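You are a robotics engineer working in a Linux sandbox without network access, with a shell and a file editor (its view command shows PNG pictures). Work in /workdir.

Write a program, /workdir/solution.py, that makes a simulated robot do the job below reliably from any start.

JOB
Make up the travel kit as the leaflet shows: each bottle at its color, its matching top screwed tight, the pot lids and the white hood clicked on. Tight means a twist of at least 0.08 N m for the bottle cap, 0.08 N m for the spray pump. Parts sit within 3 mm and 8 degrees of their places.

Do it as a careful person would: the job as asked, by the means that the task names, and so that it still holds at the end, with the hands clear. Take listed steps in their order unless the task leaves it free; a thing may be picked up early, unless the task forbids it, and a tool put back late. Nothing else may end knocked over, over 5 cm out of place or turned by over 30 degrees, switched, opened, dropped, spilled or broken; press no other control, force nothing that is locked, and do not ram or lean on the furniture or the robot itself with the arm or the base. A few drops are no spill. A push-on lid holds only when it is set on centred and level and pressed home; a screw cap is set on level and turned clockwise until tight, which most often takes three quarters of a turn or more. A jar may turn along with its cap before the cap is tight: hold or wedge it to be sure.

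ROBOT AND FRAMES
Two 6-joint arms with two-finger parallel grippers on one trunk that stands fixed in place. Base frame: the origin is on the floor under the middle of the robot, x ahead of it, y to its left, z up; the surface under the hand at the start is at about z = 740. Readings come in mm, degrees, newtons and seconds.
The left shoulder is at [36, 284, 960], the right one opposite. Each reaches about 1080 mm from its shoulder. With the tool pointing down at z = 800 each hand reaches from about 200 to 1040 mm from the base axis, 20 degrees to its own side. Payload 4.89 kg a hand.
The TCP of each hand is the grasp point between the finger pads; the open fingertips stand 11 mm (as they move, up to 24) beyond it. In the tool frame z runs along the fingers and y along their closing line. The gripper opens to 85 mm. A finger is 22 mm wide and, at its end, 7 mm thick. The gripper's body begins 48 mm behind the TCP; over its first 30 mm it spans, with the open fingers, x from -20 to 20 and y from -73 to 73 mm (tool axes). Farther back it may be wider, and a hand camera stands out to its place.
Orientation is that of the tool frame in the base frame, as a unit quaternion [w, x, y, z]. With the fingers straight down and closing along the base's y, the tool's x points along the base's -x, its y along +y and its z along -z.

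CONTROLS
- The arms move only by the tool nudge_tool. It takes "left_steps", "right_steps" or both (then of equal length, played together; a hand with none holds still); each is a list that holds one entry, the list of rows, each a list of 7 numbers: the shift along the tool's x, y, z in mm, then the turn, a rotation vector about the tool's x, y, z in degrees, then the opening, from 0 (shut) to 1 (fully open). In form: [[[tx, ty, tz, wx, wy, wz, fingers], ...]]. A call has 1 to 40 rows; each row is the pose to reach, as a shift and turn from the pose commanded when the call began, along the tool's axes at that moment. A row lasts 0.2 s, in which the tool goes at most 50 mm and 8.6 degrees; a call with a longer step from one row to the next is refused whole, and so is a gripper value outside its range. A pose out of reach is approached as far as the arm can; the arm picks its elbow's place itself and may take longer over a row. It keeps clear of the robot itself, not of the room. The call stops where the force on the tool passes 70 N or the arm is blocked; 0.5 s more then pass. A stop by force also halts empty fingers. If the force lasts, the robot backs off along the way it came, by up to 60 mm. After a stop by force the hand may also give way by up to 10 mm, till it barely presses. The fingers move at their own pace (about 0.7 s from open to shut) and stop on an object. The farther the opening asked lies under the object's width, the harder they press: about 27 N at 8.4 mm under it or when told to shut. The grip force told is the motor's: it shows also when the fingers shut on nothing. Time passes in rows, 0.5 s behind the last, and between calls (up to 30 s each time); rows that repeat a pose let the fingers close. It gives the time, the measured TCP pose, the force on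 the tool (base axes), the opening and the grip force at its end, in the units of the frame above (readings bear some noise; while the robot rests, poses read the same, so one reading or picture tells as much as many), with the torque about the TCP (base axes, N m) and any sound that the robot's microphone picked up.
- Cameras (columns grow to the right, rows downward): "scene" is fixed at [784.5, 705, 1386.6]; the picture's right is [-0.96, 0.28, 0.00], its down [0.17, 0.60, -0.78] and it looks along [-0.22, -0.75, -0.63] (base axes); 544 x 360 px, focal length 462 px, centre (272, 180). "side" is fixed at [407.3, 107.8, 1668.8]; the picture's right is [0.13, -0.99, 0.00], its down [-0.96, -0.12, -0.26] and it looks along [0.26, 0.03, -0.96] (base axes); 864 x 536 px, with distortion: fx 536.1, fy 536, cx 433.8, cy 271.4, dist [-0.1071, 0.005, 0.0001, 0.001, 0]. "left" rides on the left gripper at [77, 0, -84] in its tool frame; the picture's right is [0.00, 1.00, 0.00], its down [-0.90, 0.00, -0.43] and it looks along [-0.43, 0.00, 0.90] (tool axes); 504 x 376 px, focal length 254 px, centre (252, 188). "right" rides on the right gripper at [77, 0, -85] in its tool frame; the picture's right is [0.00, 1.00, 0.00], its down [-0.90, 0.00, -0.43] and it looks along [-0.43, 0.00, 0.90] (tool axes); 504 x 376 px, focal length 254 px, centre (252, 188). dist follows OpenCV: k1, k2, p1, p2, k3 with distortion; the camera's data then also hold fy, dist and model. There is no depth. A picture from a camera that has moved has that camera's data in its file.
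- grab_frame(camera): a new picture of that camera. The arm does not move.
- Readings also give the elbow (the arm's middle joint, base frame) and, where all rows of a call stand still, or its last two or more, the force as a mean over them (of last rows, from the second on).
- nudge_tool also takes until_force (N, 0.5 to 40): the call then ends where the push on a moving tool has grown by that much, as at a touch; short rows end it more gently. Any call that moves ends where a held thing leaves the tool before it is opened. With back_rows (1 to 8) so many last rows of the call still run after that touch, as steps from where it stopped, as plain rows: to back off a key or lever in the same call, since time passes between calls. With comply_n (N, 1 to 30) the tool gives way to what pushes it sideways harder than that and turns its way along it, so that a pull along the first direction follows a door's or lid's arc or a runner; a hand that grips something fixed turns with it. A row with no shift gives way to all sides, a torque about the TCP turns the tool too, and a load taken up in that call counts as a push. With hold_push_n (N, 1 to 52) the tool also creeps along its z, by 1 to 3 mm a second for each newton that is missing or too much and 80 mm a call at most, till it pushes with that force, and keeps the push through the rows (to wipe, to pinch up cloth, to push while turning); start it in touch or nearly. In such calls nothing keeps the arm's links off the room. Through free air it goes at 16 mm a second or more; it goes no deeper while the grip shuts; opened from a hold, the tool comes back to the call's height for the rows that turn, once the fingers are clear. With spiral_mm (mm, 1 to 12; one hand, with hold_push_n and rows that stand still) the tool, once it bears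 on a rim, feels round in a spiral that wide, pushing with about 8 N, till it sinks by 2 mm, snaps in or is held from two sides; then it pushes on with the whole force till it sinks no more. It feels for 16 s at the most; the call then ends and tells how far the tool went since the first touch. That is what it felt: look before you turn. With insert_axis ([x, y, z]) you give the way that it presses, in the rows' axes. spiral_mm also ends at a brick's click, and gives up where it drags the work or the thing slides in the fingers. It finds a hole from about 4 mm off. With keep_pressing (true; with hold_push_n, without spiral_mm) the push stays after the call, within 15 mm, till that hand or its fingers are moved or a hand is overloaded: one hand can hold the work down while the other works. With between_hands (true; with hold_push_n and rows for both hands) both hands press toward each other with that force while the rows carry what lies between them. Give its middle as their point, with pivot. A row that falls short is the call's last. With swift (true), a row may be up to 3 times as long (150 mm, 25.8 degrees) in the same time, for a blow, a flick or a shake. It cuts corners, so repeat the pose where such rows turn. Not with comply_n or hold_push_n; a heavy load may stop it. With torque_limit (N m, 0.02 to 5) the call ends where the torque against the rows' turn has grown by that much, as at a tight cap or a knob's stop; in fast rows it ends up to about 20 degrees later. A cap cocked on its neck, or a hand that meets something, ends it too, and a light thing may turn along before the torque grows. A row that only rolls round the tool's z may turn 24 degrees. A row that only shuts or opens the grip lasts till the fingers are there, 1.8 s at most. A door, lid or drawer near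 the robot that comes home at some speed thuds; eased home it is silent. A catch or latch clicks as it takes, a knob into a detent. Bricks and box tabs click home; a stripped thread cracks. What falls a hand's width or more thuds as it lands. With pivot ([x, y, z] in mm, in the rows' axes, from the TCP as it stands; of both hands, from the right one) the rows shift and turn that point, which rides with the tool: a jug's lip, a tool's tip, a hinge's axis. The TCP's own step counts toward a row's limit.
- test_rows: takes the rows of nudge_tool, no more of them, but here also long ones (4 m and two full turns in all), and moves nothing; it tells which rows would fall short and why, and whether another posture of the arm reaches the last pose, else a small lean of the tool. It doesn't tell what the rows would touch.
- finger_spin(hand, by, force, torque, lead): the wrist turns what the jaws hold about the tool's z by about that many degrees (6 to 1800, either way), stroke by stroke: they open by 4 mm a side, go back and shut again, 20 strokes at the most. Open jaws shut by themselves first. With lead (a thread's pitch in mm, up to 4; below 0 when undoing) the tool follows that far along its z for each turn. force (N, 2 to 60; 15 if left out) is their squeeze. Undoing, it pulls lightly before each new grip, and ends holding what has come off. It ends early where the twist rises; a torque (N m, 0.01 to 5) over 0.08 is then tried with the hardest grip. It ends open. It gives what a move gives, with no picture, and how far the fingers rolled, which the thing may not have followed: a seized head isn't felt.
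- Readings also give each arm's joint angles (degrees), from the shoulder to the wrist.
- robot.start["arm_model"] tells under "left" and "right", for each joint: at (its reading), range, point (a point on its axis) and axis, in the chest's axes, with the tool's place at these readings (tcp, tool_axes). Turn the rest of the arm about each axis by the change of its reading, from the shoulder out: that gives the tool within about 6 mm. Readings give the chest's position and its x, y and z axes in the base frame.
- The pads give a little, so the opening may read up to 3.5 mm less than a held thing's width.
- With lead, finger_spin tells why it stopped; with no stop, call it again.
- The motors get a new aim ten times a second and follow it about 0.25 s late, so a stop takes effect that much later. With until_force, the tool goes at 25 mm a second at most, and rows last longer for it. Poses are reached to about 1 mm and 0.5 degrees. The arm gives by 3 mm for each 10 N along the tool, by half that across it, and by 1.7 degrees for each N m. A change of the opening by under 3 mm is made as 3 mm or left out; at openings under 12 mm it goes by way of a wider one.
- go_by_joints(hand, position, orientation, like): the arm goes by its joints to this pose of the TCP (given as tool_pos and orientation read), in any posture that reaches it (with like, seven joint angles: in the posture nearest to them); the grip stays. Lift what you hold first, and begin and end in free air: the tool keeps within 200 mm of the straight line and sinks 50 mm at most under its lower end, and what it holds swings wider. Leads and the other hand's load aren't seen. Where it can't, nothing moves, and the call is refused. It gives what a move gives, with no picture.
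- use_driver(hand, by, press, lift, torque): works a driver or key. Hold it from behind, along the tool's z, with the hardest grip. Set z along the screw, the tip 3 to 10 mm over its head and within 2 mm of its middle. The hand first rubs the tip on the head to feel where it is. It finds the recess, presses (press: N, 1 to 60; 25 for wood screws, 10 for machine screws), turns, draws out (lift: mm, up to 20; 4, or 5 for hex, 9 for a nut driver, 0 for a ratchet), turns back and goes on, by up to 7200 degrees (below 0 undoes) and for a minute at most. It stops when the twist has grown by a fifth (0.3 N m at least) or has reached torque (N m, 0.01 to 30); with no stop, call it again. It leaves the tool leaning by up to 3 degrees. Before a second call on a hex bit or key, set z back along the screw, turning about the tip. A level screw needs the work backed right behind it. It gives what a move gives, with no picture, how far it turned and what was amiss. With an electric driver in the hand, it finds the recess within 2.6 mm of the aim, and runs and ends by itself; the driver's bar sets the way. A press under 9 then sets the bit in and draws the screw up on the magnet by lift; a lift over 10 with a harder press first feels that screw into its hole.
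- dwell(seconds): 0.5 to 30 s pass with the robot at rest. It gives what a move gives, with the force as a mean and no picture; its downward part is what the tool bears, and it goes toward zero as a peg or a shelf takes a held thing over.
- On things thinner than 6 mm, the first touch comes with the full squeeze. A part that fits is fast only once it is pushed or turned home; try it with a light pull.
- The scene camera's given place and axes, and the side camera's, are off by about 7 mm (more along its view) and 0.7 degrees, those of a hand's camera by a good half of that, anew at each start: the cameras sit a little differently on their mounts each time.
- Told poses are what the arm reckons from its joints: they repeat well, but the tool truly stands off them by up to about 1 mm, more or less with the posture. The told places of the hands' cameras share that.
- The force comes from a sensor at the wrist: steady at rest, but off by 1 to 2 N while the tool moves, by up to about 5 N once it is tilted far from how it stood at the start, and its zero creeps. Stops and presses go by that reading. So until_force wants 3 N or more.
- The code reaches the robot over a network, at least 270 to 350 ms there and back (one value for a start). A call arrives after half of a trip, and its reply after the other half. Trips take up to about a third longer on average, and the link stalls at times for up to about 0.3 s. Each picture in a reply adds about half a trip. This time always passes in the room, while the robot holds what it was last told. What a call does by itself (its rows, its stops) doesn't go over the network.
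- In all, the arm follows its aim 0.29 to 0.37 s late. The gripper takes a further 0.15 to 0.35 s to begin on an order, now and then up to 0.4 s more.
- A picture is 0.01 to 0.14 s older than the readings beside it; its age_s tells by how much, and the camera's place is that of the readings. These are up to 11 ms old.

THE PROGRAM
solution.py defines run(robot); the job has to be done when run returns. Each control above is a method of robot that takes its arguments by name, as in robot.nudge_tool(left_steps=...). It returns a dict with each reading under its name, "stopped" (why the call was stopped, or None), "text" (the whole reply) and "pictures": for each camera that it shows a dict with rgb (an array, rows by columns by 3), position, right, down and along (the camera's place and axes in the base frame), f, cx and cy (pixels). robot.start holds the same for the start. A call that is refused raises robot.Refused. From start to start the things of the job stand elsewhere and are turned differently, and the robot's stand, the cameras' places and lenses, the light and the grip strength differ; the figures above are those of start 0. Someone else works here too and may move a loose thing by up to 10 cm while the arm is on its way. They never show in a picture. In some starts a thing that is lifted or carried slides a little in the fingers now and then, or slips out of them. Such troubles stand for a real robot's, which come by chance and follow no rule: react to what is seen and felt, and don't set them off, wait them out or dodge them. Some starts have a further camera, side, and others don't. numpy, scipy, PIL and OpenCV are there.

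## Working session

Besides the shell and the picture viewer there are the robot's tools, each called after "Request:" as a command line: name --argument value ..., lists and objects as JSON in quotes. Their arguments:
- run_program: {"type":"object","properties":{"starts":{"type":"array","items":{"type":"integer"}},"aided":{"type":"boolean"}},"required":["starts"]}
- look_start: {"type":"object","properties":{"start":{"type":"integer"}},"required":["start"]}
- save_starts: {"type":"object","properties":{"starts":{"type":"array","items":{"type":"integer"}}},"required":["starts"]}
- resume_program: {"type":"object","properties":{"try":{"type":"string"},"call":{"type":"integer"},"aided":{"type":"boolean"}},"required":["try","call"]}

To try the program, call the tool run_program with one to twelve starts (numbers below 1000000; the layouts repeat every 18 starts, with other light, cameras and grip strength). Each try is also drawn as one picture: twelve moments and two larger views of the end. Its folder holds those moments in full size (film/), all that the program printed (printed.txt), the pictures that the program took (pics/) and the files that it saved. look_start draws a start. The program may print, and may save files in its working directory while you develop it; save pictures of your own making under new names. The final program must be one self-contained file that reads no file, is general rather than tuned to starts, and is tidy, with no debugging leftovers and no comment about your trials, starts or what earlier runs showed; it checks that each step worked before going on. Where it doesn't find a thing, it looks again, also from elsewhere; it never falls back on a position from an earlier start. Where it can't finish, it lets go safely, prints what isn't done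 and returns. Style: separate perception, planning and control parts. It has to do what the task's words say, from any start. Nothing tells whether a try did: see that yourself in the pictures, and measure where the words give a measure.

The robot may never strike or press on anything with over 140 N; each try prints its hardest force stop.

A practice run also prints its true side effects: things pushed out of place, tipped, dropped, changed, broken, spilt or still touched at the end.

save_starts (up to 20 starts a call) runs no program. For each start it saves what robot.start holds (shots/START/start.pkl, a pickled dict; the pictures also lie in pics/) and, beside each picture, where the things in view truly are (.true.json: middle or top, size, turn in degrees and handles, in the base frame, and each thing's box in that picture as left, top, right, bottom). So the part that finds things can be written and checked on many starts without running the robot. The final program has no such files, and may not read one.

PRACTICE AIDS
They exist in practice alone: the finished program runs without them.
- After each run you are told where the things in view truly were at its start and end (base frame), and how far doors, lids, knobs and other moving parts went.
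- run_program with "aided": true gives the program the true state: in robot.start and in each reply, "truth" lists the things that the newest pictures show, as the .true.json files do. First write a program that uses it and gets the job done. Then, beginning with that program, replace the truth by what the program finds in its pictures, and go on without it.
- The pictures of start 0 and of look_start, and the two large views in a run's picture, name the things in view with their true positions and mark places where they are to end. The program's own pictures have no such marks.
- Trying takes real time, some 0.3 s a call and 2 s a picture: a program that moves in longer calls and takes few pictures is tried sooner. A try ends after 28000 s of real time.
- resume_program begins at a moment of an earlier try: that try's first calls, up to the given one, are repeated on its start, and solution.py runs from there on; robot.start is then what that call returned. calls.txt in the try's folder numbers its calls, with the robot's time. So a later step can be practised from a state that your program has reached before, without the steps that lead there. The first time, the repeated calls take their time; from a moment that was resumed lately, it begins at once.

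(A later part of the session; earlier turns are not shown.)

```bash
cd /workdir; cat dev/hook.py; echo ------; cat dev/hook_misaim.py; echo -----; cat dev/build.py; ls dev tmp; ls /workdir; cat runs/039_start188/log.txt | grep -n -i -A30 'yellow cap' | head -100
```

```text
# ---- development hooks (not part of the final program)
import pickle, time, traceback
_LOG=open('log.txt','w'); _REC=[]; _T=[0.0]; _TRUTH=[None]
np.set_printoptions(suppress=True,precision=1,linewidth=200)
def _log(*a): print('[%d %.0f]'%(len(_REC),_T[0]),*[str(x).replace('array','') for x in a],file=_LOG,flush=True)
class _Proxy:
    def __init__(s,r): s._r=r; s.start=r.start; s.Refused=r.Refused
    def __getattr__(s,k):
        def call(**kw):
            o=getattr(s._r,k)(**kw); _REC.append((k,kw,o)); _T[0]=o.get('time',_T[0])
            if 'truth' in o: _TRUTH[0]=o['truth']
            ex=[l[:110] for l in o['text'].split('\n') if l and not l.startswith(('left','right','chest','time','stops so far','truth','stopped: the force on the tool changed')) and 'as much as was asked' not in l]
            if ex and k!='grab_frame': _log('   ',k,ex)
            return o
        return call
def _true(b):
    if not _TRUTH[0] or b.kind is None: return ''
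    c=[t for t in _TRUTH[0] if b.kind.name.split()[-1] in t['name'].split()[-1]]
    if not c: return ''
    t=min(c,key=lambda t:length(b.centre-t['centre'])); return 'err %s tilt %s'%(b.centre-t['centre'],t['tilt'])
def _wrap(owner,name,after):
    g=globals(); f=getattr(owner,name) if owner else g[name]
    def w(*a,**k):
        t0=time.process_time(); r=f(*a,**k); after(r,time.process_time()-t0,*a,**k); return r
    setattr(owner,name,w) if owner else g.__setitem__(name,w)
_V=[None]
_wrap(None,'judge',lambda r,t,*a,**k:_V.__setitem__(0,r))
def _v(): return 'e%.2f c%.2f s%.1f'%(_V[0].edges,_V[0].colour,_V[0].seen)
_track=Bench.track
def _tr(s,part,views,*a,**k):
    c=part.centre; r=_track(s,part,views,*a,**k)
    if len(views)==1 or not r: _log('  track',part.kind.name,r,_v(),'d',part.centre-c,_true(part))
    return r
Bench.track=_tr
_cf=Job.confirm
def _cf2(s,part,*a):
    c=part.centre
    try: return _cf(s,part,*a)
    finally: _log('  track',part.kind.name,'confirm',_v(),'d',part.centre-c,_true(part))
Job.confirm=_cf2
_tc=Bench.track_caddy
def _tc2(s,*a):
    p=s.caddy.pose; _tc(s,*a); _log('  caddy',_v(),'d',(s.caddy.pose-p)[:3,3],'yaw %.2f'%azimuth(s.caddy.pose[:3,0]))
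Bench.track_caddy=_tc2
_wrap(Bench,'search',lambda r,t,s,v,least:_log('survey %.0fs'%t,len(v),len(s.fixtures),'; '.join('%s %s t%.0f %.2f'%(b.kind.name,transform(inverse(s.caddy.pose),b.centre).round(),b.tilt,judge(b,v,s.bodies(b)).score) for b in s.loose),'MISSING',[k.name for k in s.missing()]))
_wrap(Job,'calibrate',lambda r,t,s,a:pickle.dump({**{h.side:(h.calibration.correction,h.calibration.grey) for h in s.hands},'caddy':s.bench.caddy.pose},open('cal.pkl','wb')))
_wrap(Hand,'seek',lambda r,t,s,f,rad:_log('  seek',rad,'z %.1f'%s.pose[2,3]))
_wrap(Job,'carry',lambda r,t,s,tg:_log('  carried',_true(s.held.part)))
_wrap(Job,'calibrate',lambda r,t,s,a:_log('cal',a,_v(),s.bench.caddy.pose[:3,3],s.hands[a].calibration.correction[:3,3]))
_wrap(None,'plan_move',lambda r,t,g,*a:_log('PLAN ROLL STAGE',g.part.kind.name) if not r else _log('PLAN',r.part.kind.name,'%.1fs'%t,'direct' if r.to_seat else 'STAGE %.0f'%angle_between(r.target[:3,2],Z),'cost %.1f arm %d w %.0f open %.0f'%(r.cost,r.arm,r.width,r.opening),'lean/yaw',[(round(length(l)),round(y)) for l,y in (lean_and_yaw(p@r.grasp) for p in (r.source,r.target))],'tip',transform(r.grasp,Z*fingertip(r.width))))
_wrap(None,'fit_in_hand',lambda r,t,p,v,*a:_log('  inhand',_v(),r and ((r.centre-p.centre)@v.tool[:3,:3],rotation_vector(r.pose@inverse(p.pose))@v.tool[:3,:3],_true(p),_true(r))))
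_wrap(Hand,'feel',lambda r,t,s,goal,force,step:_log('  feel',force,r,'above goal',(s.pose-goal)[:3,3],'F',s.force))
_wrap(Hand,'grip',lambda r,t,s,w:_log('  grip',r,s.gap,s.squeeze))
_insp=Bench.inspect
def _insp2(s,views):
    out=[]
    for st in s.steps:
        if st.part and st not in [q.base for q in s.steps if q.part]:
            f,v=s.measure(st.part,views)
            out.append('%s %s %.2f s%.1f'%(st.kind.name,transform(inverse(s.seat(st)),f.pose[:3,3]),v.score,v.seen))
    if out: _log('inspect','; '.join(out))
    return _insp(s,views)
Bench.inspect=_insp2
def _vs_truth(r,t,s,views,least):
    T={(q['name'],tuple(q['centre'])):q for k,kw,o in _REC[-30:] if k=='grab_frame' and any(o['pictures'][kw['camera']]['position'][0]==v.told[0,3] for v in views) for q in o.get('truth',[])}
    out=[]
    for (n,c),q in T.items():
        if n.split()[-1] in('bottle','cap','pump','hood','pot','lid','funnel') and n!='filter cap':
            m=[b for b in s.bodies() if b.kind and b.kind.name.split()[-1]==n.split()[-1]]
            b=min(m,key=lambda b:length(b.centre-c),default=None)
            if b is None or length(b.centre-c)>4.5 or abs(b.tilt-q['tilt'])>10: out.append('%s true %s t%d; got %s'%(n,transform(inverse(s.caddy.pose),np.array(c)).round(),q['tilt'],b and ((b.centre-c).round(),round(b.tilt))))
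            elif q['tilt']>8: out.append('(%s t%d ok)'%(n,q['tilt']))
    if out: _log('TRUTH',' | '.join(out))
_wrap(Bench,'search',_vs_truth)
_wrap(Hand,'_read',lambda r,t,s,o:s.__dict__.update(squeeze=o[s.side+'_gripper_force'],force=np.array(o[s.side+'_wrist_force'])))
_si=Setback.__init__
Setback.__init__=lambda s,m:(_si(s,m),_log('SETBACK',m))[0]
_run=run
def run(robot):
    try: _run(_Proxy(robot))
    finally:
        pickle.dump((robot.start,_REC),open('rec.pkl','wb')); print('cpu %.0f'%time.process_time())
------

_rng=np.random.default_rng(int(time.time()))
_lower=Job.lower
def _lower2(s,step,target):
    if step.fastening=='screw' and _rng.random()<.8:
        a=_rng.uniform(0,6.28); r=_rng.uniform(1.0,3.2); _log('MISAIM',step.kind.name,round(r,1)); target=shift((r*np.cos(a),r*np.sin(a),0))@target
    return _lower(s,step,target)
Job.lower=_lower2
-----
import sys,glob
src=''.join(open(f).read() for f in sorted(glob.glob('/workdir/src/*.py')))
extra=''.join(open(f).read() for f in sys.argv[1:])
open('/workdir/solution.py','w').write(src.rstrip('\n')+'\n'+extra)
dev:
base.py
build.py
carries.py
dims.py
drop.py
e2.py
e3.py
e4.py
e5.py
e6.py
e7.py
ed.py
hook.py
hook_misaim.py
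lib.py
m1.py
m2.py
m3.py
m4.py
mkresume.py
mont.py
probe.py
rec1.py
rep.py
resume.py
sim.py
surveys.py

tmp:
a.png
b.png
b146.py
bias.py
cadscore.py
cal.pkl
cal0.pkl
cal2.py
cal3.py
carries.pkl
col.pkl
conf.npy
conf.pkl
conf.py
d1.txt
e1.py
e2.py
e3.py
g125.py
grip.py
h138.py
h138b.py
inhand2.py
inhand3.py
inhand4.py
land.py
land2.py
lean.py
lean2.py
lift.py
lift2.py
m.png
m0.png
m1.png
m2.png
m3.png
mk_conf.py
mkspot.py
mont.py
mouth.py
mouth0.pkl
mouth1.pkl
o.png
ov.png
ov.py
p1.py
p147.py
p2.py
p3.py
p4.py
p5.py
p6.py
paths.pkl
routes.py
routes2.py
s0.txt
s1.txt
s147.py
s147b.py
s147c.py
s173.py
s173b.py
scene0.png
scene1.png
scene2.png
slips.py
spot.pkl
spot.py
spot0.txt
spot1.txt
spot2.py
stuck.pkl
surv.py
t129.py
t129b.py
tops.py
dev
pics
runs
shots
solution.py
src
start0
tmp
7:[55 122] survey 6s 6 3 teal bottle [-245.  -73.   39.] t0 0.56; yellow bottle [-150.  -69.   39.] t0 0.62; pink bottle [-140.   57.   39.] t0 0.59; spray pump [  26. -146.   13.] t90 0.75; funnel [-129. -165.   22.] t0 0.68; pot lid [ 102. -170.    6.] t0 0.90; pot lid [ 170. -131.    6.] t0 0.85; teal cap [ 187. -187.    8.] t0 0.86; yellow cap [-196.   17.    8.] t0 0.88; pot [ -60. -143.   13.] t0 0.73; pot [-199. -135.   13.] t0 0.73; hood [123.  -1.  12.] t0 0.70 MISSING []
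8-[55 122] TRUTH (spray pump t90 ok)
9-[55 122] PLAN teal bottle 0.2s direct cost 1.1 arm 0 w 34 open 49 lean/yaw [(0, 28), (0, 135)] tip [ 0.   0.  36.5]
10-[57 141]   track teal bottle confirm e0.66 c0.83 s0.9 d [-1.4 -0.6  0. ] err [-1.3  0.4 -0.6] tilt 0
11-[59 146]   feel 5 False above goal [ 0.2  0.3 -0. ] F [0.4 0.9 0.2]
12-[60 146]   track teal bottle confirm e0.70 c0.79 s0.9 d [-0.1 -0.8  0. ] err [-1.4 -0.4 -0.6] tilt 0
13-[61 148]   grip True 34.1 43.0
14-[62 148]   track teal bottle True e0.65 c0.69 s0.7 d [-0.   0.1 -0. ] err [-1.2 -0.5 -0.6] tilt 0
15-[64 154]   inhand e0.68 c0.86 s0.7 (([0.4, 0.3, 0.7]), ([-0. ,  0.7,  0. ]), 'err [ 0.6 -1.2 -1.3] tilt 0', 'err [ 0.5 -0.7 -1.9] tilt 0')
16-[64 154]   carried err [ 0.5 -1.  -0.9] tilt 0
17-[64 154]   caddy e0.87 c0.99 s0.9 d [-0.3 -0.1  0. ] yaw -135.03
18-[67 160]   feel 4 True above goal [ 0.  -0.2 24. ] F [1.  0.5 1. ]
19-[68 164]     nudge_tool ['the left tool went since the first touch: [-0.5, -0.5, -17.8]', 'stopped in row 3 (left hand): it sank and bears again, or is held from two sides; the commanded pose is now th']
20-[68 164]   seek 3.5 z 805.5
21-[71 168]   track teal bottle confirm e0.62 c0.87 s0.8 d [-1.1  0.3  0. ] err [-0.6  0.6 -0.6] tilt 0
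22-[71 168] PLAN yellow bottle 0.2s direct cost 1.4 arm 0 w 34 open 49 lean/yaw [(0, 99), (0, 45)] tip [ 0.   0.  36.5]
23-[73 171]   track yellow bottle confirm e0.77 c0.89 s0.9 d [ 0.1 -1.3  0. ] err [ 0.1  0.  -0.6] tilt 0
24-[75 176]   feel 5 False above goal [ 0.  -0.3  0.3] F [0.3 0.5 0.5]
25-[76 176]   track yellow bottle confirm e0.76 c0.93 s0.9 d [-0.2 -0.5  0. ] err [-0.1 -0.5 -0.6] tilt 0
26-[77 179]   grip True 34.1 42.6
27-[78 179]   track yellow bottle True e0.72 c0.91 s0.7 d [-0.3  0.3 -0. ] err [-0.2 -0.2 -0.6] tilt 0
28-[80 183]   inhand e0.68 c0.83 s0.7 (([ 0.4, -0.1, -1.5]), ([ 0. , -0.1, -0. ]), 'err [-0.5 -0.6 -1. ] tilt 0', 'err [-0.3 -0.2  0.5] tilt 0')
29-[80 183]   carried err [-0.1 -0.1  0.7] tilt 0
30-[80 183]   caddy e0.62 c0.96 s0.6 d [-0.6 -0.1 -0. ] yaw -134.97
31-[83 189]   feel 4 True above goal [ 0.5 -0.1 25.5] F [0.2 0.6 0.5]
32-[84 195]     nudge_tool ['the left tool went since the first touch: [-1.1, 0.0, -17.8]', 'stopped in row 3 (left hand): it sank and bears again, or is held from two sides; the commanded pose is now th']
33-[84 195]   seek 3.5 z 806.1
34-[87 198]   track yellow bottle confirm e0.63 c0.85 s0.8 d [0.  0.3 0. ] err [-0.3  0.3 -0.6] tilt 0
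35-[87 198] PLAN pink bottle 0.2s direct cost 3.0 arm 1 w 34 open 49 lean/yaw [(0, 137), (0, 45)] tip [ 0.   0.  36.5]
36-[92 215]   track pink bottle confirm e0.73 c0.89 s0.9 d [ 0.6 -0.4  0. ] err [ 0.5 -0.3 -0.6] tilt 0
37-[94 220]   feel 5 False above goal [0.5 0.4 0.4] F [ 0.3 -0.1  0.5]
--
67:[133 357] PLAN yellow cap 0.1s direct cost 5.5 arm 0 w 27 open 42 lean/yaw [(0, -47), (0, 132)] tip [0.  0.  2.5]
68:[138 373]   track yellow cap confirm e0.83 c0.96 s1.0 d [-0. -0.  0.] err [-0.6  1.  -0.3] tilt 0
69-[140 378]   feel 5 False above goal [-0.5  0.4 -0.6] F [ 0.   0.3 -0.1]
70:[141 378]   track yellow cap confirm e0.84 c0.97 s1.0 d [-0.4 -0.2  0. ] err [-0.9  0.8 -0.3] tilt 0
71-[142 380]   grip True 26.8 42.5
72:[143 380]   track yellow cap True e0.83 c0.97 s0.5 d [ 0.3 -0.3  0. ] err [-0.7  1.  -1.3] tilt 0
73-[146 389]   inhand e0.83 c0.99 s0.5 (([0.3, 0.1, 1.1]), ([-0. ,  1.1,  0. ]), 'err [-0.4 -0.7 -0.6] tilt 0', 'err [-0.6 -0.4 -1.6] tilt 0')
74-[146 389]   carried err [-0.2 -0.9 -0.9] tilt 0
75-[146 389]   caddy e0.76 c0.98 s0.7 d [ 0.2  0.6 -0. ] yaw -135.27
76-[146 389]   track yellow bottle True e0.65 c0.98 s0.8 d [ 0.5 -1.   0. ] err [-0.5  0.8 -0.6] tilt 0
77:[146 389] MISAIM yellow cap 2.2
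78-[149 395]   feel 4 True above goal [ 0.5 -0.2 17.6] F [0.6 1.  1.4]
79-[151 399]   feel 4 True above goal [ 0.6 -0.3  8.8] F [-0.1  1.1  1.1]
80-[153 403]   feel 4 True above goal [-0.  -0.4  8.7] F [-0.5  0.3  1.6]
81-[155 406]   feel 4 True above goal [-0.1  0.   9. ] F [0.6 0.6 0.6]
82-[157 410]   feel 4 True above goal [ 0.  -0.4  8.9] F [0.5 1.  1.3]
83-[159 414]   feel 4 True above goal [0.7 0.5 8.2] F [0.3 1.1 0.3]
84-[161 419]   feel 4 True above goal [ 0.2 -0.1  6.9] F [-0.1  0.4  0.6]
85-[163 423]   feel 4 True above goal [0.1 0.2 8.8] F [-0.3  0.8  0.9]
86-[165 426]   feel 4 True above goal [-0.1  0.3  8.8] F [-0.1  0.   0.9]
87-[167 430]   feel 4 True above goal [ 0.5 -0.2  8.8] F [0.  1.3 1.8]
88-[169 434]   feel 4 True above goal [0.1 0.4 8.8] F [-0.2  0.6  0.6]
89-[171 438]   feel 4 True above goal [0.8 0.1 6.6] F [ 0.   1.2 -0.4]
90-[173 444]   feel 4 True above goal [-0.5 -0.2  3.1] F [-0.8 -0.2  1.1]
91:[177 449]   track yellow cap confirm e0.63 c0.99 s1.0 d [1.5 0.9 0. ] err [-1.   0.7 -1.6] tilt 0
92-[179 454]   feel 5 False above goal [-0.4  0.   0.3] F [ 0.2  0.7 -0.2]
93:[180 454]   track yellow cap confirm e0.79 c0.99 s1.0 d [ 0.2 -0.   0. ] err [-0.8  0.7 -1.6] tilt 0
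94-[181 456]   grip True 26.8 42.7
95-[182 458]   feel 4 True above goal [-0.3  0.   3. ] F [0.6 0.7 0.9]
96-[183 520]     finger_spin ['fingers rolled: 720.0', 'strokes: 7', 'stopped: the twist at the wrist rose to the torque asked for']
97:[186 524]   track yellow cap confirm e0.66 c0.99 s1.0 d [-0.4  0.6  0. ] err [-0.5  1.1 -0.8] tilt 0
98-[186 524] PLAN spray pump 0.1s direct cost 6.9 arm 0 w 27 open 42 lean/yaw [(35, 51), (55, 106)] tip [-4.   0.  60.5]
99-[188 530]   track spray pump confirm e0.82 c0.96 s0.8 d [ 0.  -0.3  0. ] err [-0.8  0.1 -0.4] tilt 90
100-[190 534]   feel 5 False above goal [-0.1 -0.3  0.2] F [ 1.8  0.6 -0.8]
101-[191 534]   track spray pump confirm e0.85 c0.91 s0.8 d [ 0.  -0.2  0. ] err [-0.8 -0.1 -0.4] tilt 90
102-[192 537]   grip True 26.0 42.8
103-[193 537]   track spray pump True e0.72 c0.84 s0.7 d [-0.3  0.3  0. ] err [-0.2  0.1 -0.4] tilt 90
104-[195 542]   inhand e0.70 c0.79 s0.7 (([0.3, 0. , 1. ]), ([ 0. ,  1.8, -0. ]), 'err [-1.1  0.4  0.5] tilt 0', 'err [-0.9 -0.2 -0.3] tilt 0')
105-[195 542]   carried err [-0.8  0.1  0.5] tilt 0
106-[195 542]   caddy e0.00 c0.00 s0.0 d [0. 0. 0.] yaw -135.27
107-[195 542]   track pink bottle True e0.59 c0.88 s0.7 d [ 0.5 -0.2  0. ] err [-0.9 -0.4 -0.6] tilt 0
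108-[195 542] MISAIM spray pump 1.2
109-[198 552]   feel 4 True above goal [ 0.1 -0.7 14.4] F [-1.  -0.1 -0.4]
110-[202 559]   track spray pump confirm e0.58 c0.93 s0.6 d [-0.4  0.9  0. ] err [-0.3  0.5 -1.4] tilt 0
111-[204 564]   feel 5 False above goal [-0.4 -0.2 -0.2] F [0.3 0.3 0.9]
112-[205 564]   track spray pump confirm e0.62 c0.92 s0.6 d [-0.3 -0.1  0. ] err [-0.7  0.4 -1.4] tilt 0
113-[206 566]   grip True 26.0 42.9
114-[207 568]   feel 4 True above goal [-0.3 -0.2  2.6] F [0.5 0.5 1.3]
115-[208 631]     finger_spin ['fingers rolled: 726.0', 'strokes: 7', 'stopped: the twist at the wrist rose to the torque asked for']
116-[211 634]   track spray pump confirm e0.57 c0.93 s0.6 d [0.6 0.5 0. ] err [-0.9  0.9 -0.6] tilt 0
117-[211 634] PLAN hood 0.1s direct cost 2.5 arm 0 w 24 open 39 lean/yaw [(0, -127), (0, 136)] tip [2.  0.  6.5]
118-[213 639]   track hood confirm e0.66 c0.99 s1.0 d [-0.2  0.   0. ] err [-0.7  0.9 -0.8] tilt 0
119-[215 644]   feel 5 False above goal [ 0.5 -0.5  0.6] F [0.4 0.3 0.3]
120-[216 644]   track hood confirm e0.65 c0.75 s1.0 d [-0.  -0.2  0. ] err [-0.7  0.7 -0.8] tilt 0
121-[217 646]   grip True 23.7 42.9
122-[218 646]   track hood True e0.49 c0.67 s0.5 d [0.8 1.1 0. ] err [ 0.6  1.6 -0.8] tilt 0
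123-[220 651]   inhand e0.65 c0.98 s0.5 (([ 0.4, -0. ,  0.3]), ([-0. ,  0.6,  0. ]), 'err [ 1.  -0.5 -0.9] tilt 0', 'err [ 0.7 -0.2 -1.2] tilt 0')
124-[220 651]   carried err [ 1.3 -0.9 -1.4] tilt 0
125-[220 651]   caddy e0.76 c0.97 s0.7 d [0.5 0.2 0. ] yaw -135.37
126-[220 651]   track spray pump True e0.52 c0.94 s0.6 d [ 0.2 -0.7  0. ] err [-0.3  0.5 -0.6] tilt 0
127-[223 658]   feel 4 True above goal [ 0.7 -0.4  9.5] F [0.3 0.5 0.6]
--
197:[331 883] inspect teal cap [-0.6 -0.3  0.3] 0.64 s3.0; yellow cap [-0.4 -0.9  0.5] 0.61 s3.0; hood [ 0.  -0.1  0.3] 0.63 s2.8; pot lid [-0.   0.5  0.5] 0.75 s3.0; pot lid [ 0.  -0.2  0.5] 0.76 s3.0; funnel [ 0.1 -0.7  0.6] 0.66 s2.4
```

```bash
cd /workdir; cat dev/resume.py; echo ----; cat dev/mkresume.py; echo ----; ls runs/034_start173 runs/037_start173 runs/035_start173; sed -n 110,135p runs/034_start173/calls.txt | cut -c1-200; cat runs/034_start173/printed.txt | head -40
```

```text
# ---- development only: on resuming, count what truly sits in its place as done
_CALS=[([1035.5, 405.9, 1396.0], [[-0.706886652401432, 0.7073268413377406, -1.3411610884674881e-05, 577.0387619621756], [-0.707326841087654, -0.7068866512781035, 4.606288922195017e-05, -40.096525794731434], [2.3101029229739517e-05, 4.204763392299618e-05, 0.9999999988491693, 738.1289411407703], [0.0, 0.0, 0.0, 1.0]], {'left': ([[0.9999904314013968, 0.004287392523809828, 0.0008691208179132789, 0.3669656605067814], [-0.004281084977868476, 0.9999653900911738, -0.007133787999267133, 3.91621072495666], [-0.0008996760870555147, 0.0071299989588357255, 0.9999741765154667, 0.755244672431025], [0.0, 0.0, 0.0, 1.0]], (57.30113220214844, 56.402286529541016, 51.64064025878906)), 'right': ([[0.999994720406881, -0.0029727964143749677, 0.0013121127403344043, -0.3066109306187809], [0.0029762578109477395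, 0.9999920755152233, -0.002644011383929297, -3.963049854123001], [-0.0013042422349552566, 0.0026479026104172495, 0.9999956437724908, -3.0623449093476136], [0.0, 0.0, 0.0, 1.0]], (51.26270294189453, 49.058082580566406, 44.56916046142578))}), ([129.8, -94.7, 1612.3], [[-0.7069659856303938, 0.7072475484927374, 1.768213838835614e-05, 648.2427134019432], [-0.7072475463199526, -0.7069659850735939, 6.460130943133367e-05, -111.24444618939552], [5.818978810866335e-05, 3.3165279406282194e-05, 0.9999999977570061, 738.8297952491074], [0.0, 0.0, 0.0, 1.0]], {'left': ([[0.9999890570457545, 0.004430215789390655, 0.00150298928863691, -3.3014036659770323], [-0.004426142384974117, 0.9999865520088508, -0.0027027883818793127, 6.049042249865945], [-0.0015149430122150427, 0.002696106360795116, 0.9999952179676468, 3.6603592104772638], [0.0, 0.0, 0.0, 1.0]], (54.94866180419922, 54.11582946777344, 52.173431396484375)), 'right': ([[0.9999726355149968, -5.80501197531945e-07, -0.007397852448799645, 1.3998131911962197], [-3.4158612230017145e-05, 0.9999889745079791, -0.004695710347675584, -1.158974241265879], [0.00739777360970198, 0.004695834552353329, 0.9999616103048542, -2.417272821750792], [0.0, 0.0, 0.0, 1.0]], (45.20252227783203, 45.229515075683594, 43.29644775390625))})]
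def _gb2(s):
    b=s.bench; o=s.robot.grab_frame(camera='scene')
    _,cad,cal=min(_CALS,key=lambda c:length(np.subtract(c[0],o['pictures']['scene']['position'])))
    b.caddy=Body(CADDY,np.array(cad))
    for h in s.hands: h.calibration=Calibration(np.array(cal[h.side][0]),cal[h.side][1])
    s.hand=min(s.hands,key=lambda h:length(h.pose[:3,3]-b.caddy.centre))
    if s.hand.gap<84: s.hand.set_opening(s.hand.gap)
    s.hand.hoist(max(0,900-s.hand.pose[2,3])+1)
    s.views_from(s.FINAL_LOOKS[:2])
    T=[t for k,kw,o in _REC for t in o.get('truth',[])]
    for st in b.steps:
        if st.base and not st.base.part: continue
        p=Body(st.kind.shape,b.seat(st),st.kind)
        if any(length(p.centre-t['centre'])<4.5 and t['name'].split()[-1]==st.kind.name.split()[-1] for t in T): st.part,st.done,st.fastened=p,True,True
    _log('SEEDED',[st.kind.name for st in b.steps if st.done]); return True
Job.get_bearings=_gb2
ATTEMPTS=6
----
"""dev/mkresume.py RUN...: writes dev/resume.py with these runs' calibrations."""
import sys,pickle,numpy as np
C=[]
for d in sys.argv[1:]:
    c=pickle.load(open(f'/workdir/runs/{d}/cal.pkl','rb')); st=pickle.load(open(f'/workdir/runs/{d}/rec.pkl','rb'))[0]
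    C.append((st['pictures']['scene']['position'] if isinstance(st['pictures']['scene']['position'],list) else list(map(float,st['pictures']['scene']['position'])),c['caddy'].tolist(),{h:(c[h][0].tolist(),tuple(map(float,c[h][1]))) for h in('left','right')}))
open('/workdir/dev/resume.py','w').write('''
# ---- development only: on resuming, count what truly sits in its place as done
_CALS=%r
def _gb2(s):
    b=s.bench; o=s.robot.grab_frame(camera='scene')
    _,cad,cal=min(_CALS,key=lambda c:length(np.subtract(c[0],o['pictures']['scene']['position'])))
    b.caddy=Body(CADDY,np.array(cad))
    for h in s.hands: h.calibration=Calibration(np.array(cal[h.side][0]),cal[h.side][1])
    s.hand=min(s.hands,key=lambda h:length(h.pose[:3,3]-b.caddy.centre))
    if s.hand.gap<84: s.hand.set_opening(s.hand.gap)
    s.hand.hoist(max(0,900-s.hand.pose[2,3])+1)
    s.views_from(s.FINAL_LOOKS[:2])
    T=[t for k,kw,o in _REC for t in o.get('truth',[])]
    for st in b.steps:
        if st.base and not st.base.part: continue
        p=Body(st.kind.shape,b.seat(st),st.kind)
        if any(length(p.centre-t['centre'])<4.5 and t['name'].split()[-1]==st.kind.name.split()[-1] for t in T): st.part,st.done,st.fastened=p,True,True
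    _log('SEEDED',[st.kind.name for st in b.steps if st.done]); return True
Job.get_bearings=_gb2
ATTEMPTS=6
'''%C)
----
runs/034_start173:
calls.txt
film
film.png
pics
printed.txt
solution.py

runs/035_start173:
calls.txt
film
film.png
pics
printed.txt
solution.py

runs/037_start173:
cal.pkl
calls.txt
film
film.png
log.txt
pics
printed.txt
rec.pkl
solution.py
110 256.1 s grab_frame
111 258.8 s nudge_tool
112 259.1 s grab_frame
113 263.4 s nudge_tool
114 263.8 s grab_frame
115 265.5 s nudge_tool
116 267.1 s nudge_tool
117 269.7 s nudge_tool
118 287.4 s nudge_tool
119 289.4 s nudge_tool
120 291.0 s nudge_tool
121 293.5 s nudge_tool
122 293.9 s grab_frame
123 295.5 s nudge_tool
124 299.7 s nudge_tool
125 300.1 s grab_frame
126 303.0 s nudge_tool
127 303.4 s grab_frame
128 306.6 s nudge_tool
129 307.0 s grab_frame
130 310.3 s nudge_tool
131 310.7 s grab_frame
132 313.5 s nudge_tool
133 313.8 s grab_frame
134 317.1 s nudge_tool
135 317.5 s grab_frame
teal cap: the teal cap is not where it was
teal cap: there is no room for the hand above the teal cap
teal cap: there is no room for the hand above the teal cap
teal cap: there is no room for the hand above the teal cap
teal cap: there is no room for the hand above the teal cap
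teal cap: there is no room for the hand above the teal cap
teal cap: there is no room for the hand above the teal cap
teal cap: there is no room for the hand above the teal cap
teal cap: there is no room for the hand above the teal cap
teal cap: there is no room for the hand above the teal cap
Not done: teal cap
```

```bash
cd /workdir; cat src/d_planning.py
```

```text
# ======================================================================================
# Planning
# ======================================================================================

TALLEST_PART = 95.0


class Setback(Exception):
    """An attempt did not work out; the message says what was seen or felt."""


class Relief:
    """The heights of what stands on the table, widened by several margins.

    It is drawn in the caddy's frame. Behind the caddy the leaflets lean back toward a wall, and the
    next work place begins beyond the scrap tray; these are kept clear of as a whole.
    """

    MARGINS, TABLE = (1.5, 4, 8, 16), 2.0
    ORIGIN, SIZE = np.array([-520, -420]), (1000, 900)
    LEAFLET_FOOT, LEAFLET_SLOPE, LEAFLET_TOP = 98, 1.96, 270
    WALL, WALL_MARGIN = 315, 105
    NEIGHBOUR, NEIGHBOUR_TOP = -375, 190

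    def __init__(self, frame, bodies=(), floor=0.0):
        self.to_map = inverse(frame)
        self.floor = floor
        x, y = np.arange(self.SIZE[0]) + self.ORIGIN[0], np.arange(self.SIZE[1]) + self.ORIGIN[1]
        self.layers = []
        for margin in self.MARGINS:
            behind = np.clip((y + margin - self.LEAFLET_FOOT) * self.LEAFLET_SLOPE, self.TABLE,
                             self.LEAFLET_TOP + margin)
            beside = self.NEIGHBOUR_TOP * (x < self.NEIGHBOUR + margin)
            self.layers.append(np.maximum.outer(beside, behind).astype(np.float32))
        for body in [Body(FENCE, frame), *bodies]:
            self._draw(body)

    def _cells(self, points):
        cells = np.rint(points[..., :2] - self.ORIGIN).astype(int)
        return np.clip(cells, 0, np.subtract(self.SIZE, 1))

    def _draw(self, body):
        points = transform(self.to_map @ body.pose, body.shape.dense_skin)
        cells = self._cells(points)
        low = np.maximum(cells.min(0) - 18, 0)
        high = np.minimum(cells.max(0) + 19, self.SIZE)
        patch = np.full(high - low, -99, np.float32)
        np.maximum.at(patch, tuple((cells - low).T), points[:, 2])
        for margin, layer in zip(self.MARGINS, self.layers):
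            disc = cv2.getStructuringElement(cv2.MORPH_ELLIPSE, (2 * int(margin + 0.5) + 1,) * 2)
            window = layer[low[0]:high[0], low[1]:high[1]]
            np.maximum(window, cv2.dilate(patch, disc) + 0.6 * margin, out=window)

    def overlap(self, points, level=-1):
        """How far each set of points would have to rise to be clear by that level's margin."""
        return self._overlaps(points, [level])[0]

    def crowding(self, points):
        """How close each set of points comes to things; infinite where it would touch them."""
        touch, *nearness = self._overlaps(points, range(len(self.MARGINS)))
        costs = np.array([4, 1.5, 0.6]) @ ramp(np.array(nearness), 0, 12)
        return np.where(touch > 0, np.inf, costs)

    def _overlaps(self, points, levels):
        points = transform(self.to_map, points)
        cells = self._cells(points) @ (self.SIZE[1], 1)
        return [(np.maximum(self.layers[level].take(cells), self.floor) - points[..., 2]).max(-1)
                for level in levels]

    def wall_room(self, model, tools):
        """How much nearer to the wall the arm's joints may come, at each tool pose."""
        joints = np.nan_to_num(transform(self.to_map, model.solve(tools)[1]))
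        return self.WALL - self.WALL_MARGIN - joints[..., 1].max(axis=1)

    def room(self, spots):
        """How far the bare table reaches round each spot."""
        bare = np.uint8(self.layers[0] <= self.TABLE)
        cells = self._cells(transform(self.to_map, spots))
        return cv2.distanceTransform(bare, cv2.DIST_L2, 5)[cells[:, 0], cells[:, 1]]


def rise_needed(model, relief, tools, carried):
    """How far each tool pose must rise for the hand, its load and the arm to pass freely."""
    return np.maximum(relief.overlap(transform(tools, carried)),
                      relief.overlap(model.link_points(tools)) + 15)


def sweep(start, goal, long_way):
    """Tool poses from start to goal, with the yaw turned the short or the long way round."""
    (lean_a, yaw_a), (lean_b, yaw_b) = lean_and_yaw(start), lean_and_yaw(goal)
    spin = wrapped(yaw_b - yaw_a)
    spin -= long_way * np.copysign(360, spin)
    way = goal[:3, 3] - start[:3, 3]
    count = int(max(length(way) / 28, np.hypot(spin, length(lean_b - lean_a)) / 7.5)) + 1
    return np.array([shift(start[:3, 3] + t * way) @ turn(lean_a + t * (lean_b - lean_a))
                     @ pointing_down(yaw_a + t * spin) for t in np.linspace(0, 1, count + 1)])


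def plan_route(model, relief, start, goal, carried):
    """Poses that lead up from start, over everything in between, and to goal or above it."""
    least_slack = min(model.slack(start[None])[0], 0) - 5
    least_room = min(relief.wall_room(model, start[None])[0] - 1, -10)
    detours = [shift(model.base + spot) @ pointing_down(180) for spot in model.DETOURS]
    for stops in ([start, goal], *([start, detour, goal] for detour in detours)):
        for ways in itertools.product((False, True), repeat=len(stops) - 1):
            tools = np.concatenate([sweep(*leg) for leg in zip(stops, stops[1:], ways)])
            heights = tools[:, 2, 3] + rise_needed(model, relief, tools, carried)
            heights = np.maximum(heights, min(start[2, 3], goal[2, 3]))
            padded = np.pad(heights, 1, mode="edge")
            heights = np.max([padded[:-2], heights, padded[2:]], axis=0)
            heights[[0, -1]] = np.maximum(heights[[0, -1]], tools[[0, -1], 2, 3])
            hump = np.minimum(np.maximum.accumulate(heights),
                              np.maximum.accumulate(heights[::-1])[::-1])
            tools[:, 2, 3] = np.maximum(hump, tools[:, 2, 3])
            rolls = model.solve(tools)[0][:, -1]
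            if (model.slack(tools).min() > least_slack and np.abs(np.diff(rolls)).max() < 60
                    and relief.wall_room(model, tools).min() > least_room):
                return [tools[0], *tools]
    raise Setback("there is no clear way for the arm")


def plan_view(model, relief, target, distance, yaw, pitch, gap=FULL_GAP):
    """The reachable pose nearest to the wanted one that has target in the hand camera's view.

    Gives how much it differs from the wish, and the pose.
    """
    aim = transform(CAMERA_ON_TOOL, unit(np.array([0, -0.16, 1])) * distance)
    options = list(itertools.product(range(-165, 181, 15), (-35, -22, -10, 0, 12, 25, 38)))
    tools = np.array([shift(target) @ pointing_down(yaw + a, b) @ shift(-aim) for a, b in options])
    rises = np.maximum(rise_needed(model, relief, tools, gripper_points(gap)), 0)
    tools[:, 2, 3] += rises
    costs = np.array([abs(a) / 30 + abs(b - pitch) / 15 for a, b in options]) + rises / 20
    costs[(model.slack(tools) < 4) | (relief.wall_room(model, tools) < 0)] = np.inf
    return costs.min(), tools[costs.argmin()]


def plan_parking(model, relief):
    """A pose beside the robot where the hand is out of the other arm's way and view."""
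    tools = np.array([shift(model.base + model.PARKING + X * ahead) @ pointing_down(180)
                      for ahead in (0, -40, 40)])
    return tools[np.argmin(rise_needed(model, relief, tools, gripper_points(FULL_GAP)) > 0)]


MAX_LEAN = 56.0
LOOK_HEIGHT = 55.0
SPARE_AREA = ((-320, 185), (-170, 50))


@lru_cache(maxsize=None)
def grasps_on(shape, hold):
    """Tool poses in a part's frame that pinch the hold and nothing wider, and how poor each is."""
    tip, span = fingertip(hold.width), hold.high - hold.low
    if hold.by_ends:
        return np.array([shift(shape.middle) @ turn(X, side) @ shift(Z * (depth - tip))
                         for side in (90, -90) for depth in (6, 0)]), np.array([1.0, 2.0] * 2)
    pitches = [pitch for pitch in range(-180, 180, 5) if pitch % 15 == 0 or 30 < pitch % 90 < 60]
    heights = np.arange(hold.low - 7.5, hold.high + 8, 2 if span < 30 else 4)
    places = np.array([shift((x, 0, z)) for x in range(-12, 13, 2) for z in heights])
    turns = np.array([pointing_down(0, pitch) @ shift(-Z * tip) for pitch in pitches])
    poses = (places[:, None] @ turns).reshape(-1, 4, 4)
    axis = np.linspace(hold.low, hold.high, 40)
    x, _, z = transform(inverse(poses), axis[:, None] * Z).T
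    pinched = (np.abs(x) < 9) & (z < tip - 2) & (z > tip - 36)
    count = pinched.sum(axis=0) + 1e-6
    contact = span * count / len(axis)
    costs = (14 / contact + np.abs(np.sum(x * pinched, axis=0)) / count / 7
             + np.abs(axis @ pinched / count - shape.middle[2]) / 60
             + 0.7 * (np.abs(poses[:, 0, 2] * poses[:, 2, 2]) > 0.01))
    x, y, z = transform(inverse(poses), shape.coarse_skin).T
    too_wide = (np.abs(x) < 14) & (z < tip + 3) & (np.abs(y) > hold.width / 2 + 0.5)
    too_deep = (np.abs(x) < 23) & (z < tip - 42)
    good = (contact > 3.5) & ~np.any(too_wide | too_deep, axis=0)
    return poses[good], costs[good]


def symmetric_poses(shape, pose):
    """The poses in which a shape fills the same space as at pose."""
    if not shape.is_round:
        return np.array([pose @ turn(Z, roll) for roll in range(0, 360, 90)])
    level = azimuth(pose[2, :3])
    return np.array([pose @ turn(Z, level + roll) for roll in range(0, 360, 15)])


def resting_places(relief, part, tilt):
    """Poses at this tilt on the freest spots of the table."""
    grid = itertools.product(*(range(low, high + 1, 10) for low, high in SPARE_AREA), [0.0])
    spots = transform(inverse(relief.to_map), np.array(list(grid)))
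    room = relief.room(spots) - part.shape.radius
    merit = np.minimum(room, 45) - length(spots - part.centre) / 20
    chosen = []
    for index in np.argsort(-merit):
        if room[index] > -10 and all(length(spots[index] - other) > 45 for other in chosen):
            chosen.append(spots[index])
    leaning = turn(Y, tilt) @ shift(-part.shape.middle)
    rise = -transform(leaning, part.shape.corners)[:, 2].min()
    poses = np.array([shift(spot + Z * rise) @ turn(Z, yaw) @ leaning
                      for spot in chosen[:5] for yaw in range(0, 360, 30)]).reshape(-1, 4, 4)
    return poses[relief.overlap(transform(poses, part.shape.coarse_skin), 1) < relief.TABLE + 1]


@dataclass
class Transfer:
    """How a part is moved: by which arm, between which poses of the part, held how."""
    cost: float
    arm: int
    part: Body
    source: np.ndarray
    target: np.ndarray
    grasp: np.ndarray
    width: float
    opening: float
    to_seat: bool = False


class GraspPlanner:
    """Chooses the arm and the grasp for one part among the other things on the table.

    tried are the tool poses of earlier attempts, which are avoided where there is a choice.
    """

    def __init__(self, models, arm_costs, frame, bodies, part, tried=()):
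        self.models, self.arm_costs, self.frame = models, np.array(arm_costs), frame
        self.tried = tried
        self.part, self.others = part, [body for body in bodies if body is not part]
        self.relief = Relief(frame, self.others)

    def about(self, part, without=()):
        """A planner for this or another part, as if some things were not there."""
        bodies = [body for body in (self.part, *self.others) if body not in without]
        return GraspPlanner(self.models, self.arm_costs, self.frame, bodies, part, self.tried)

    def _rough_costs(self, tools, width, opening):
        """The cost of each tool pose's lean; infinite where the fingers' ends have no room."""
        lean = angle_between(tools[..., :3, 2], -Z)
        usable = (lean < MAX_LEAN) & (np.abs(tools[..., 2, 1]) < 0.45)
        ends = np.vstack([finger_ends(width), finger_ends(opening)])
        usable[usable] = self.relief.overlap(transform(tools[usable], ends), 0) <= 0
        return np.where(usable, (lean / 40) ** 2, np.inf)

    def _costs(self, tools, width, opening):
        """For each arm, how awkward each tool pose is; infinite where blocked or out of reach."""
        shape, tools = tools.shape[:-2], tools.reshape(-1, 4, 4)
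        costs = np.tile(self._rough_costs(tools, width, opening), (len(self.models), 1))
        for pose in self.tried:
            costs += 2.0 * ((length(tools[:, :3, 3] - pose[:3, 3]) < 15)
                            & (length(tools[:, :3, :3] - pose[:3, :3]).max(axis=1) < 0.35))
        for arm_costs, model in zip(costs, self.models):
            usable = np.isfinite(arm_costs)
            slack = np.minimum(*(model.slack(raised(tools[usable], rise)) for rise in (0, 100)))
            links = self.relief.overlap(model.link_points(tools[usable]))
            free = (slack > 0) & (links < -15) & (self.relief.wall_room(model, tools[usable]) > 0)
            arm_costs[usable] += np.where(free, ramp(slack, 20, 0) + ramp(links, -50, -15), np.inf)
        usable = np.flatnonzero(np.isfinite(costs.min(axis=0)))
        for batch in np.array_split(usable, len(usable) // 200 + 1):
            points = transform(tools[batch], gripper_points(round(opening)))
            costs[:, batch] += self.relief.crowding(points)
        return costs.reshape(len(costs), *shape)

    def _camera_costs(self, tools):
        """The camera is best on the side away from the leaflet, where it looks at the caddy."""
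        return 0.5 * (1 + tools[..., :3, 0] @ self.frame[:3, 1])

    def _best_of(self, grasps, grasp_costs, width, sources, targets, target_costs):
        openings = np.minimum((width + 15, width + 8), FULL_GAP)
        picks = np.concatenate([self._costs(sources[:, None] @ grasps, width, opening) + 1.2 * rank
                                for rank, opening in enumerate(openings)], axis=1)
        usable = np.isfinite(picks.min(axis=(0, 1)))
        if not usable.any():
            return None
        picks, grasps, tools = picks[..., usable], grasps[usable], targets[:, None] @ grasps[usable]
        places = self._costs(tools, width, openings[1]) + self._camera_costs(tools) + target_costs
        totals = (picks.min(axis=1) + places.min(axis=1) + self.arm_costs[:, None]
                  + grasp_costs[usable])
        arm, best = np.unravel_index(totals.argmin(), totals.shape)
        if np.isinf(totals[arm, best]):
            return None
        rank, source = divmod(picks[arm, :, best].argmin(), len(sources))
        return Transfer(totals[arm, best], arm, self.part, sources[source],
                        targets[places[arm, :, best].argmin()], grasps[best], width, openings[rank])

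    def transfer(self, targets, hold, steepest=180, target_costs=0.0):
        """The least awkward way to one of the target poses by this hold, or None.

        steepest limits the angle between the fingers and the part's axis.
        """
        sources = symmetric_poses(self.part.shape, self.part.pose)
        grasps, costs = grasps_on(self.part.shape, hold)
        bounds = np.where(angle_between(grasps[:, :3, 2], -Z) <= steepest + 1, costs, np.inf)
        for poses in (sources, targets):
            usable = np.isfinite(bounds)
            bounds[usable] += self._rough_costs(poses[:, None] @ grasps[usable], hold.width,
                                                hold.width + 8).min(axis=0, initial=np.inf)
        order = np.argsort(bounds)[:np.isfinite(bounds).sum()]
        if len(order) > 200:
            order = order[np.unique(np.geomspace(1, len(order), 260).astype(int)) - 1]
        best = None
        for first in range(0, len(order), 12):
            batch = order[first:first + 12]
            if best and best.cost < bounds[batch[0]] + self.arm_costs[best.arm] + 2.5:
                break
            plan = self._best_of(grasps[batch], costs[batch], hold.width, sources, targets,
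                                 np.reshape(target_costs, (-1, 1)))
            if plan and (not best or plan.cost < best.cost):
                best = plan
        return best

    def _ease_of_righting(self, poses):
        """How awkward it would be to take the part, lying at each pose, with leaning fingers."""
        hold = self.part.kind.holds[0]
        grasps = np.array([shift(Z * (hold.low + hold.high) / 2) @ pointing_down(0, pitch)
                           @ shift(-Z * (fingertip(hold.width) + 2)) for pitch in (-45, 45)])
        rolled = np.array([symmetric_poses(self.part.shape, pose) for pose in poses])
        tools = rolled[:, :, None] @ grasps
        return self._costs(tools, hold.width, hold.width + 15).min(axis=(0, 2, 3))

    def to_table(self, tilt, holds, for_righting=False):
        """A transfer to a free spot of the table, where the part is to rest at this tilt."""
        targets = resting_places(self.relief, self.part, tilt)
        costs = self._ease_of_righting(targets) if for_righting and len(targets) else 0.0
        plans = [self.transfer(targets, hold, target_costs=costs + 2 * (hold is not holds[0]))
                 for hold in holds]
        return min(filter(None, plans), key=lambda plan: plan.cost, default=None)

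    def progress(self, seat):
        """A transfer to the seat, or else to the table in a posture or place nearer to that."""
        kind, tilt = self.part.kind, self.part.tilt
        seats, main = symmetric_poses(kind.shape, seat), kind.holds[0]
        plan = self.transfer(seats, main, 20 if kind.stands_firm else MAX_LEAN)
        if not plan and kind.stands_firm:
            if upright := self.to_table(0, [main]):
                return upright
            plan = self.transfer(seats, main)
        if plan:
            return replace(plan, to_seat=True)
        lying = [rest for rest in kind.tilts if 0 < rest < 180]
        if tilt > 20:
            plan = self.to_table(min(lying, key=lambda rest: abs(rest - tilt)),
                                 kind.holds if 60 < tilt < 120 else [main], True)
        return plan or self.set_aside()

    def set_aside(self):
        """A transfer to a freer spot that leaves the part's posture as it is."""
        kind, tilt = self.part.kind, self.part.tilt
        return self.to_table(min(kind.tilts, key=lambda rest: abs(rest - tilt)),
                             kind.holds if 60 < tilt < 120 else kind.holds[:1])

    def from_above(self, point, width=0, opening=0, turning=False, pitches=(0,)):
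        """The arm and the tool pose whose fingertips, shut to width, are lowest at a point."""
        tools = np.array([shift(point) @ pointing_down(yaw, pitch)
                          @ shift((11 * np.sign(pitch), 0, -fingertip(width)))
                          for yaw in range(0, 360, 15) for pitch in pitches])
        costs = self._costs(tools, opening, opening) + self._camera_costs(tools)
        costs += self.arm_costs[:, None]
        if turning:
            costs += np.nan_to_num([np.abs(model.solve(tools)[0][:, -1]) / 100
                                    for model in self.models])
        arm, best = np.unravel_index(costs.argmin(), costs.shape)
        if np.isinf(costs[arm, best]):
            raise Setback(f"there is no room for the hand above the {self.part.kind.name}")
        return arm, tools[best]

    def drag(self, rank):
        """How shut fingers draw the lying part toward more room: arm, tool pose and stroke.

        The part rolls across its axis and slides along it; rank picks the best way or the next.
        """
        hold = self.part.kind.holds[0]
        top = transform(self.part.pose, Z * (hold.low + hold.high) / 2) + Z * hold.width / 2
        along = unit(self.part.pose[:3, 2] * (1, 1, 0))
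        strokes = np.kron([[1], [-1]], [24 * np.cross(Z, along), 36 * along])
        stroke = strokes[np.argsort(-self.relief.room(top + strokes))[rank]]
        return *self.from_above(top - 4 * unit(stroke), pitches=range(-36, 37, 12)), stroke


def plan_move(planner, seat, loose):
    """The next transfer on the part's way to its seat; if it is hemmed in, one of a neighbour.

    Gives None where neither can be taken.
    """
    part = planner.part
    if plan := planner.progress(seat):
        return plan
    neighbours = sorted((other for other in loose if other is not part),
                        key=lambda other: length(other.centre - part.centre))
    for count in (1, 2, 3):
        if planner.about(part, without=neighbours[:count]).progress(seat):
            for other in neighbours[:count][::-1]:
                if plan := planner.about(other).set_aside():
                    return plan
    return None
```

```bash
cd /workdir; python3 dev/mkresume.py 037_start173 && python3 dev/build.py dev/hook.py dev/resume.py && python3 -c "import ast;ast.parse(open('solution.py').read())" && echo ok
```

```text
ok
```

Request:
resume_program --try "034_start173" --call 123 --aided true

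```text
start 173: the program ran to its end; ended at 1073 s after 289 calls; force stops 0; side effects: none; picture: runs/040_start173/film.png
truly, at the start (base frame, mm): square shampoo bottle middle [864.0, -21.0, 779.0], turned -120.0 degrees; square lotion bottle middle [732.0, 47.0, 779.0], turned -72.0 degrees; square spray bottle middle [768.0, -16.0, 779.0], turned -104.0 degrees; little pot middle [681.0, 83.0, 753.0], turned 35.0 degrees; little pot middle [653.0, -6.0, 753.0], turned 154.0 degrees; little funnel middle [792.0, 123.0, 762.0], turned -167.0 degrees; bottle cap middle [481.0, -110.0, 748.0], turned 151.0 degrees; bottle cap middle [531.0, -220.0, 748.0], turned 78.0 degrees; spray pump middle [579.0, -323.0, 788.0], turned -135.0 degrees; pump hood middle [645.0, -286.0, 752.0], turned -136.0 degrees; pot lid middle [527.0, -70.0, 746.0], turned -94.0 degrees; pot lid middle [463.0, -184.0, 746.0], turned -148.0 degrees; travel kit leaflet middle [823.0, -287.0, 873.0], turned -135.0 degrees; kit caddy middle [684.0, -148.0, 754.0], turned -135.0 degrees; scrap tray middle [912.0, 52.0, 753.0], turned -135.0 degrees
truly, at the end (base frame, mm): square shampoo bottle middle [740.0, -126.0, 785.0], turned -45.0 degrees; square lotion bottle middle [702.0, -164.0, 785.0], turned 46.0 degrees; square spray bottle middle [664.0, -202.0, 785.0], turned 135.0 degrees; little pot middle [624.0, -162.0, 771.0], turned -126.0 degrees; little pot middle [701.0, -86.0, 771.0], turned 5.0 degrees; little funnel middle [662.0, -125.0, 775.0], turned -174.0 degrees; bottle cap middle [740.0, -126.0, 821.0], turned -149.0 degrees; bottle cap middle [702.0, -164.0, 821.0], turned 71.0 degrees; spray pump middle [664.0, -202.0, 804.0], turned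 127.0 degrees; pump hood middle [664.0, -202.0, 842.0], turned -172.0 degrees; pot lid middle [701.0, -86.0, 784.0], turned -155.0 degrees; pot lid middle [624.0, -162.0, 784.0], turned 116.0 degrees
The travel kit is made up.
cpu 30
```

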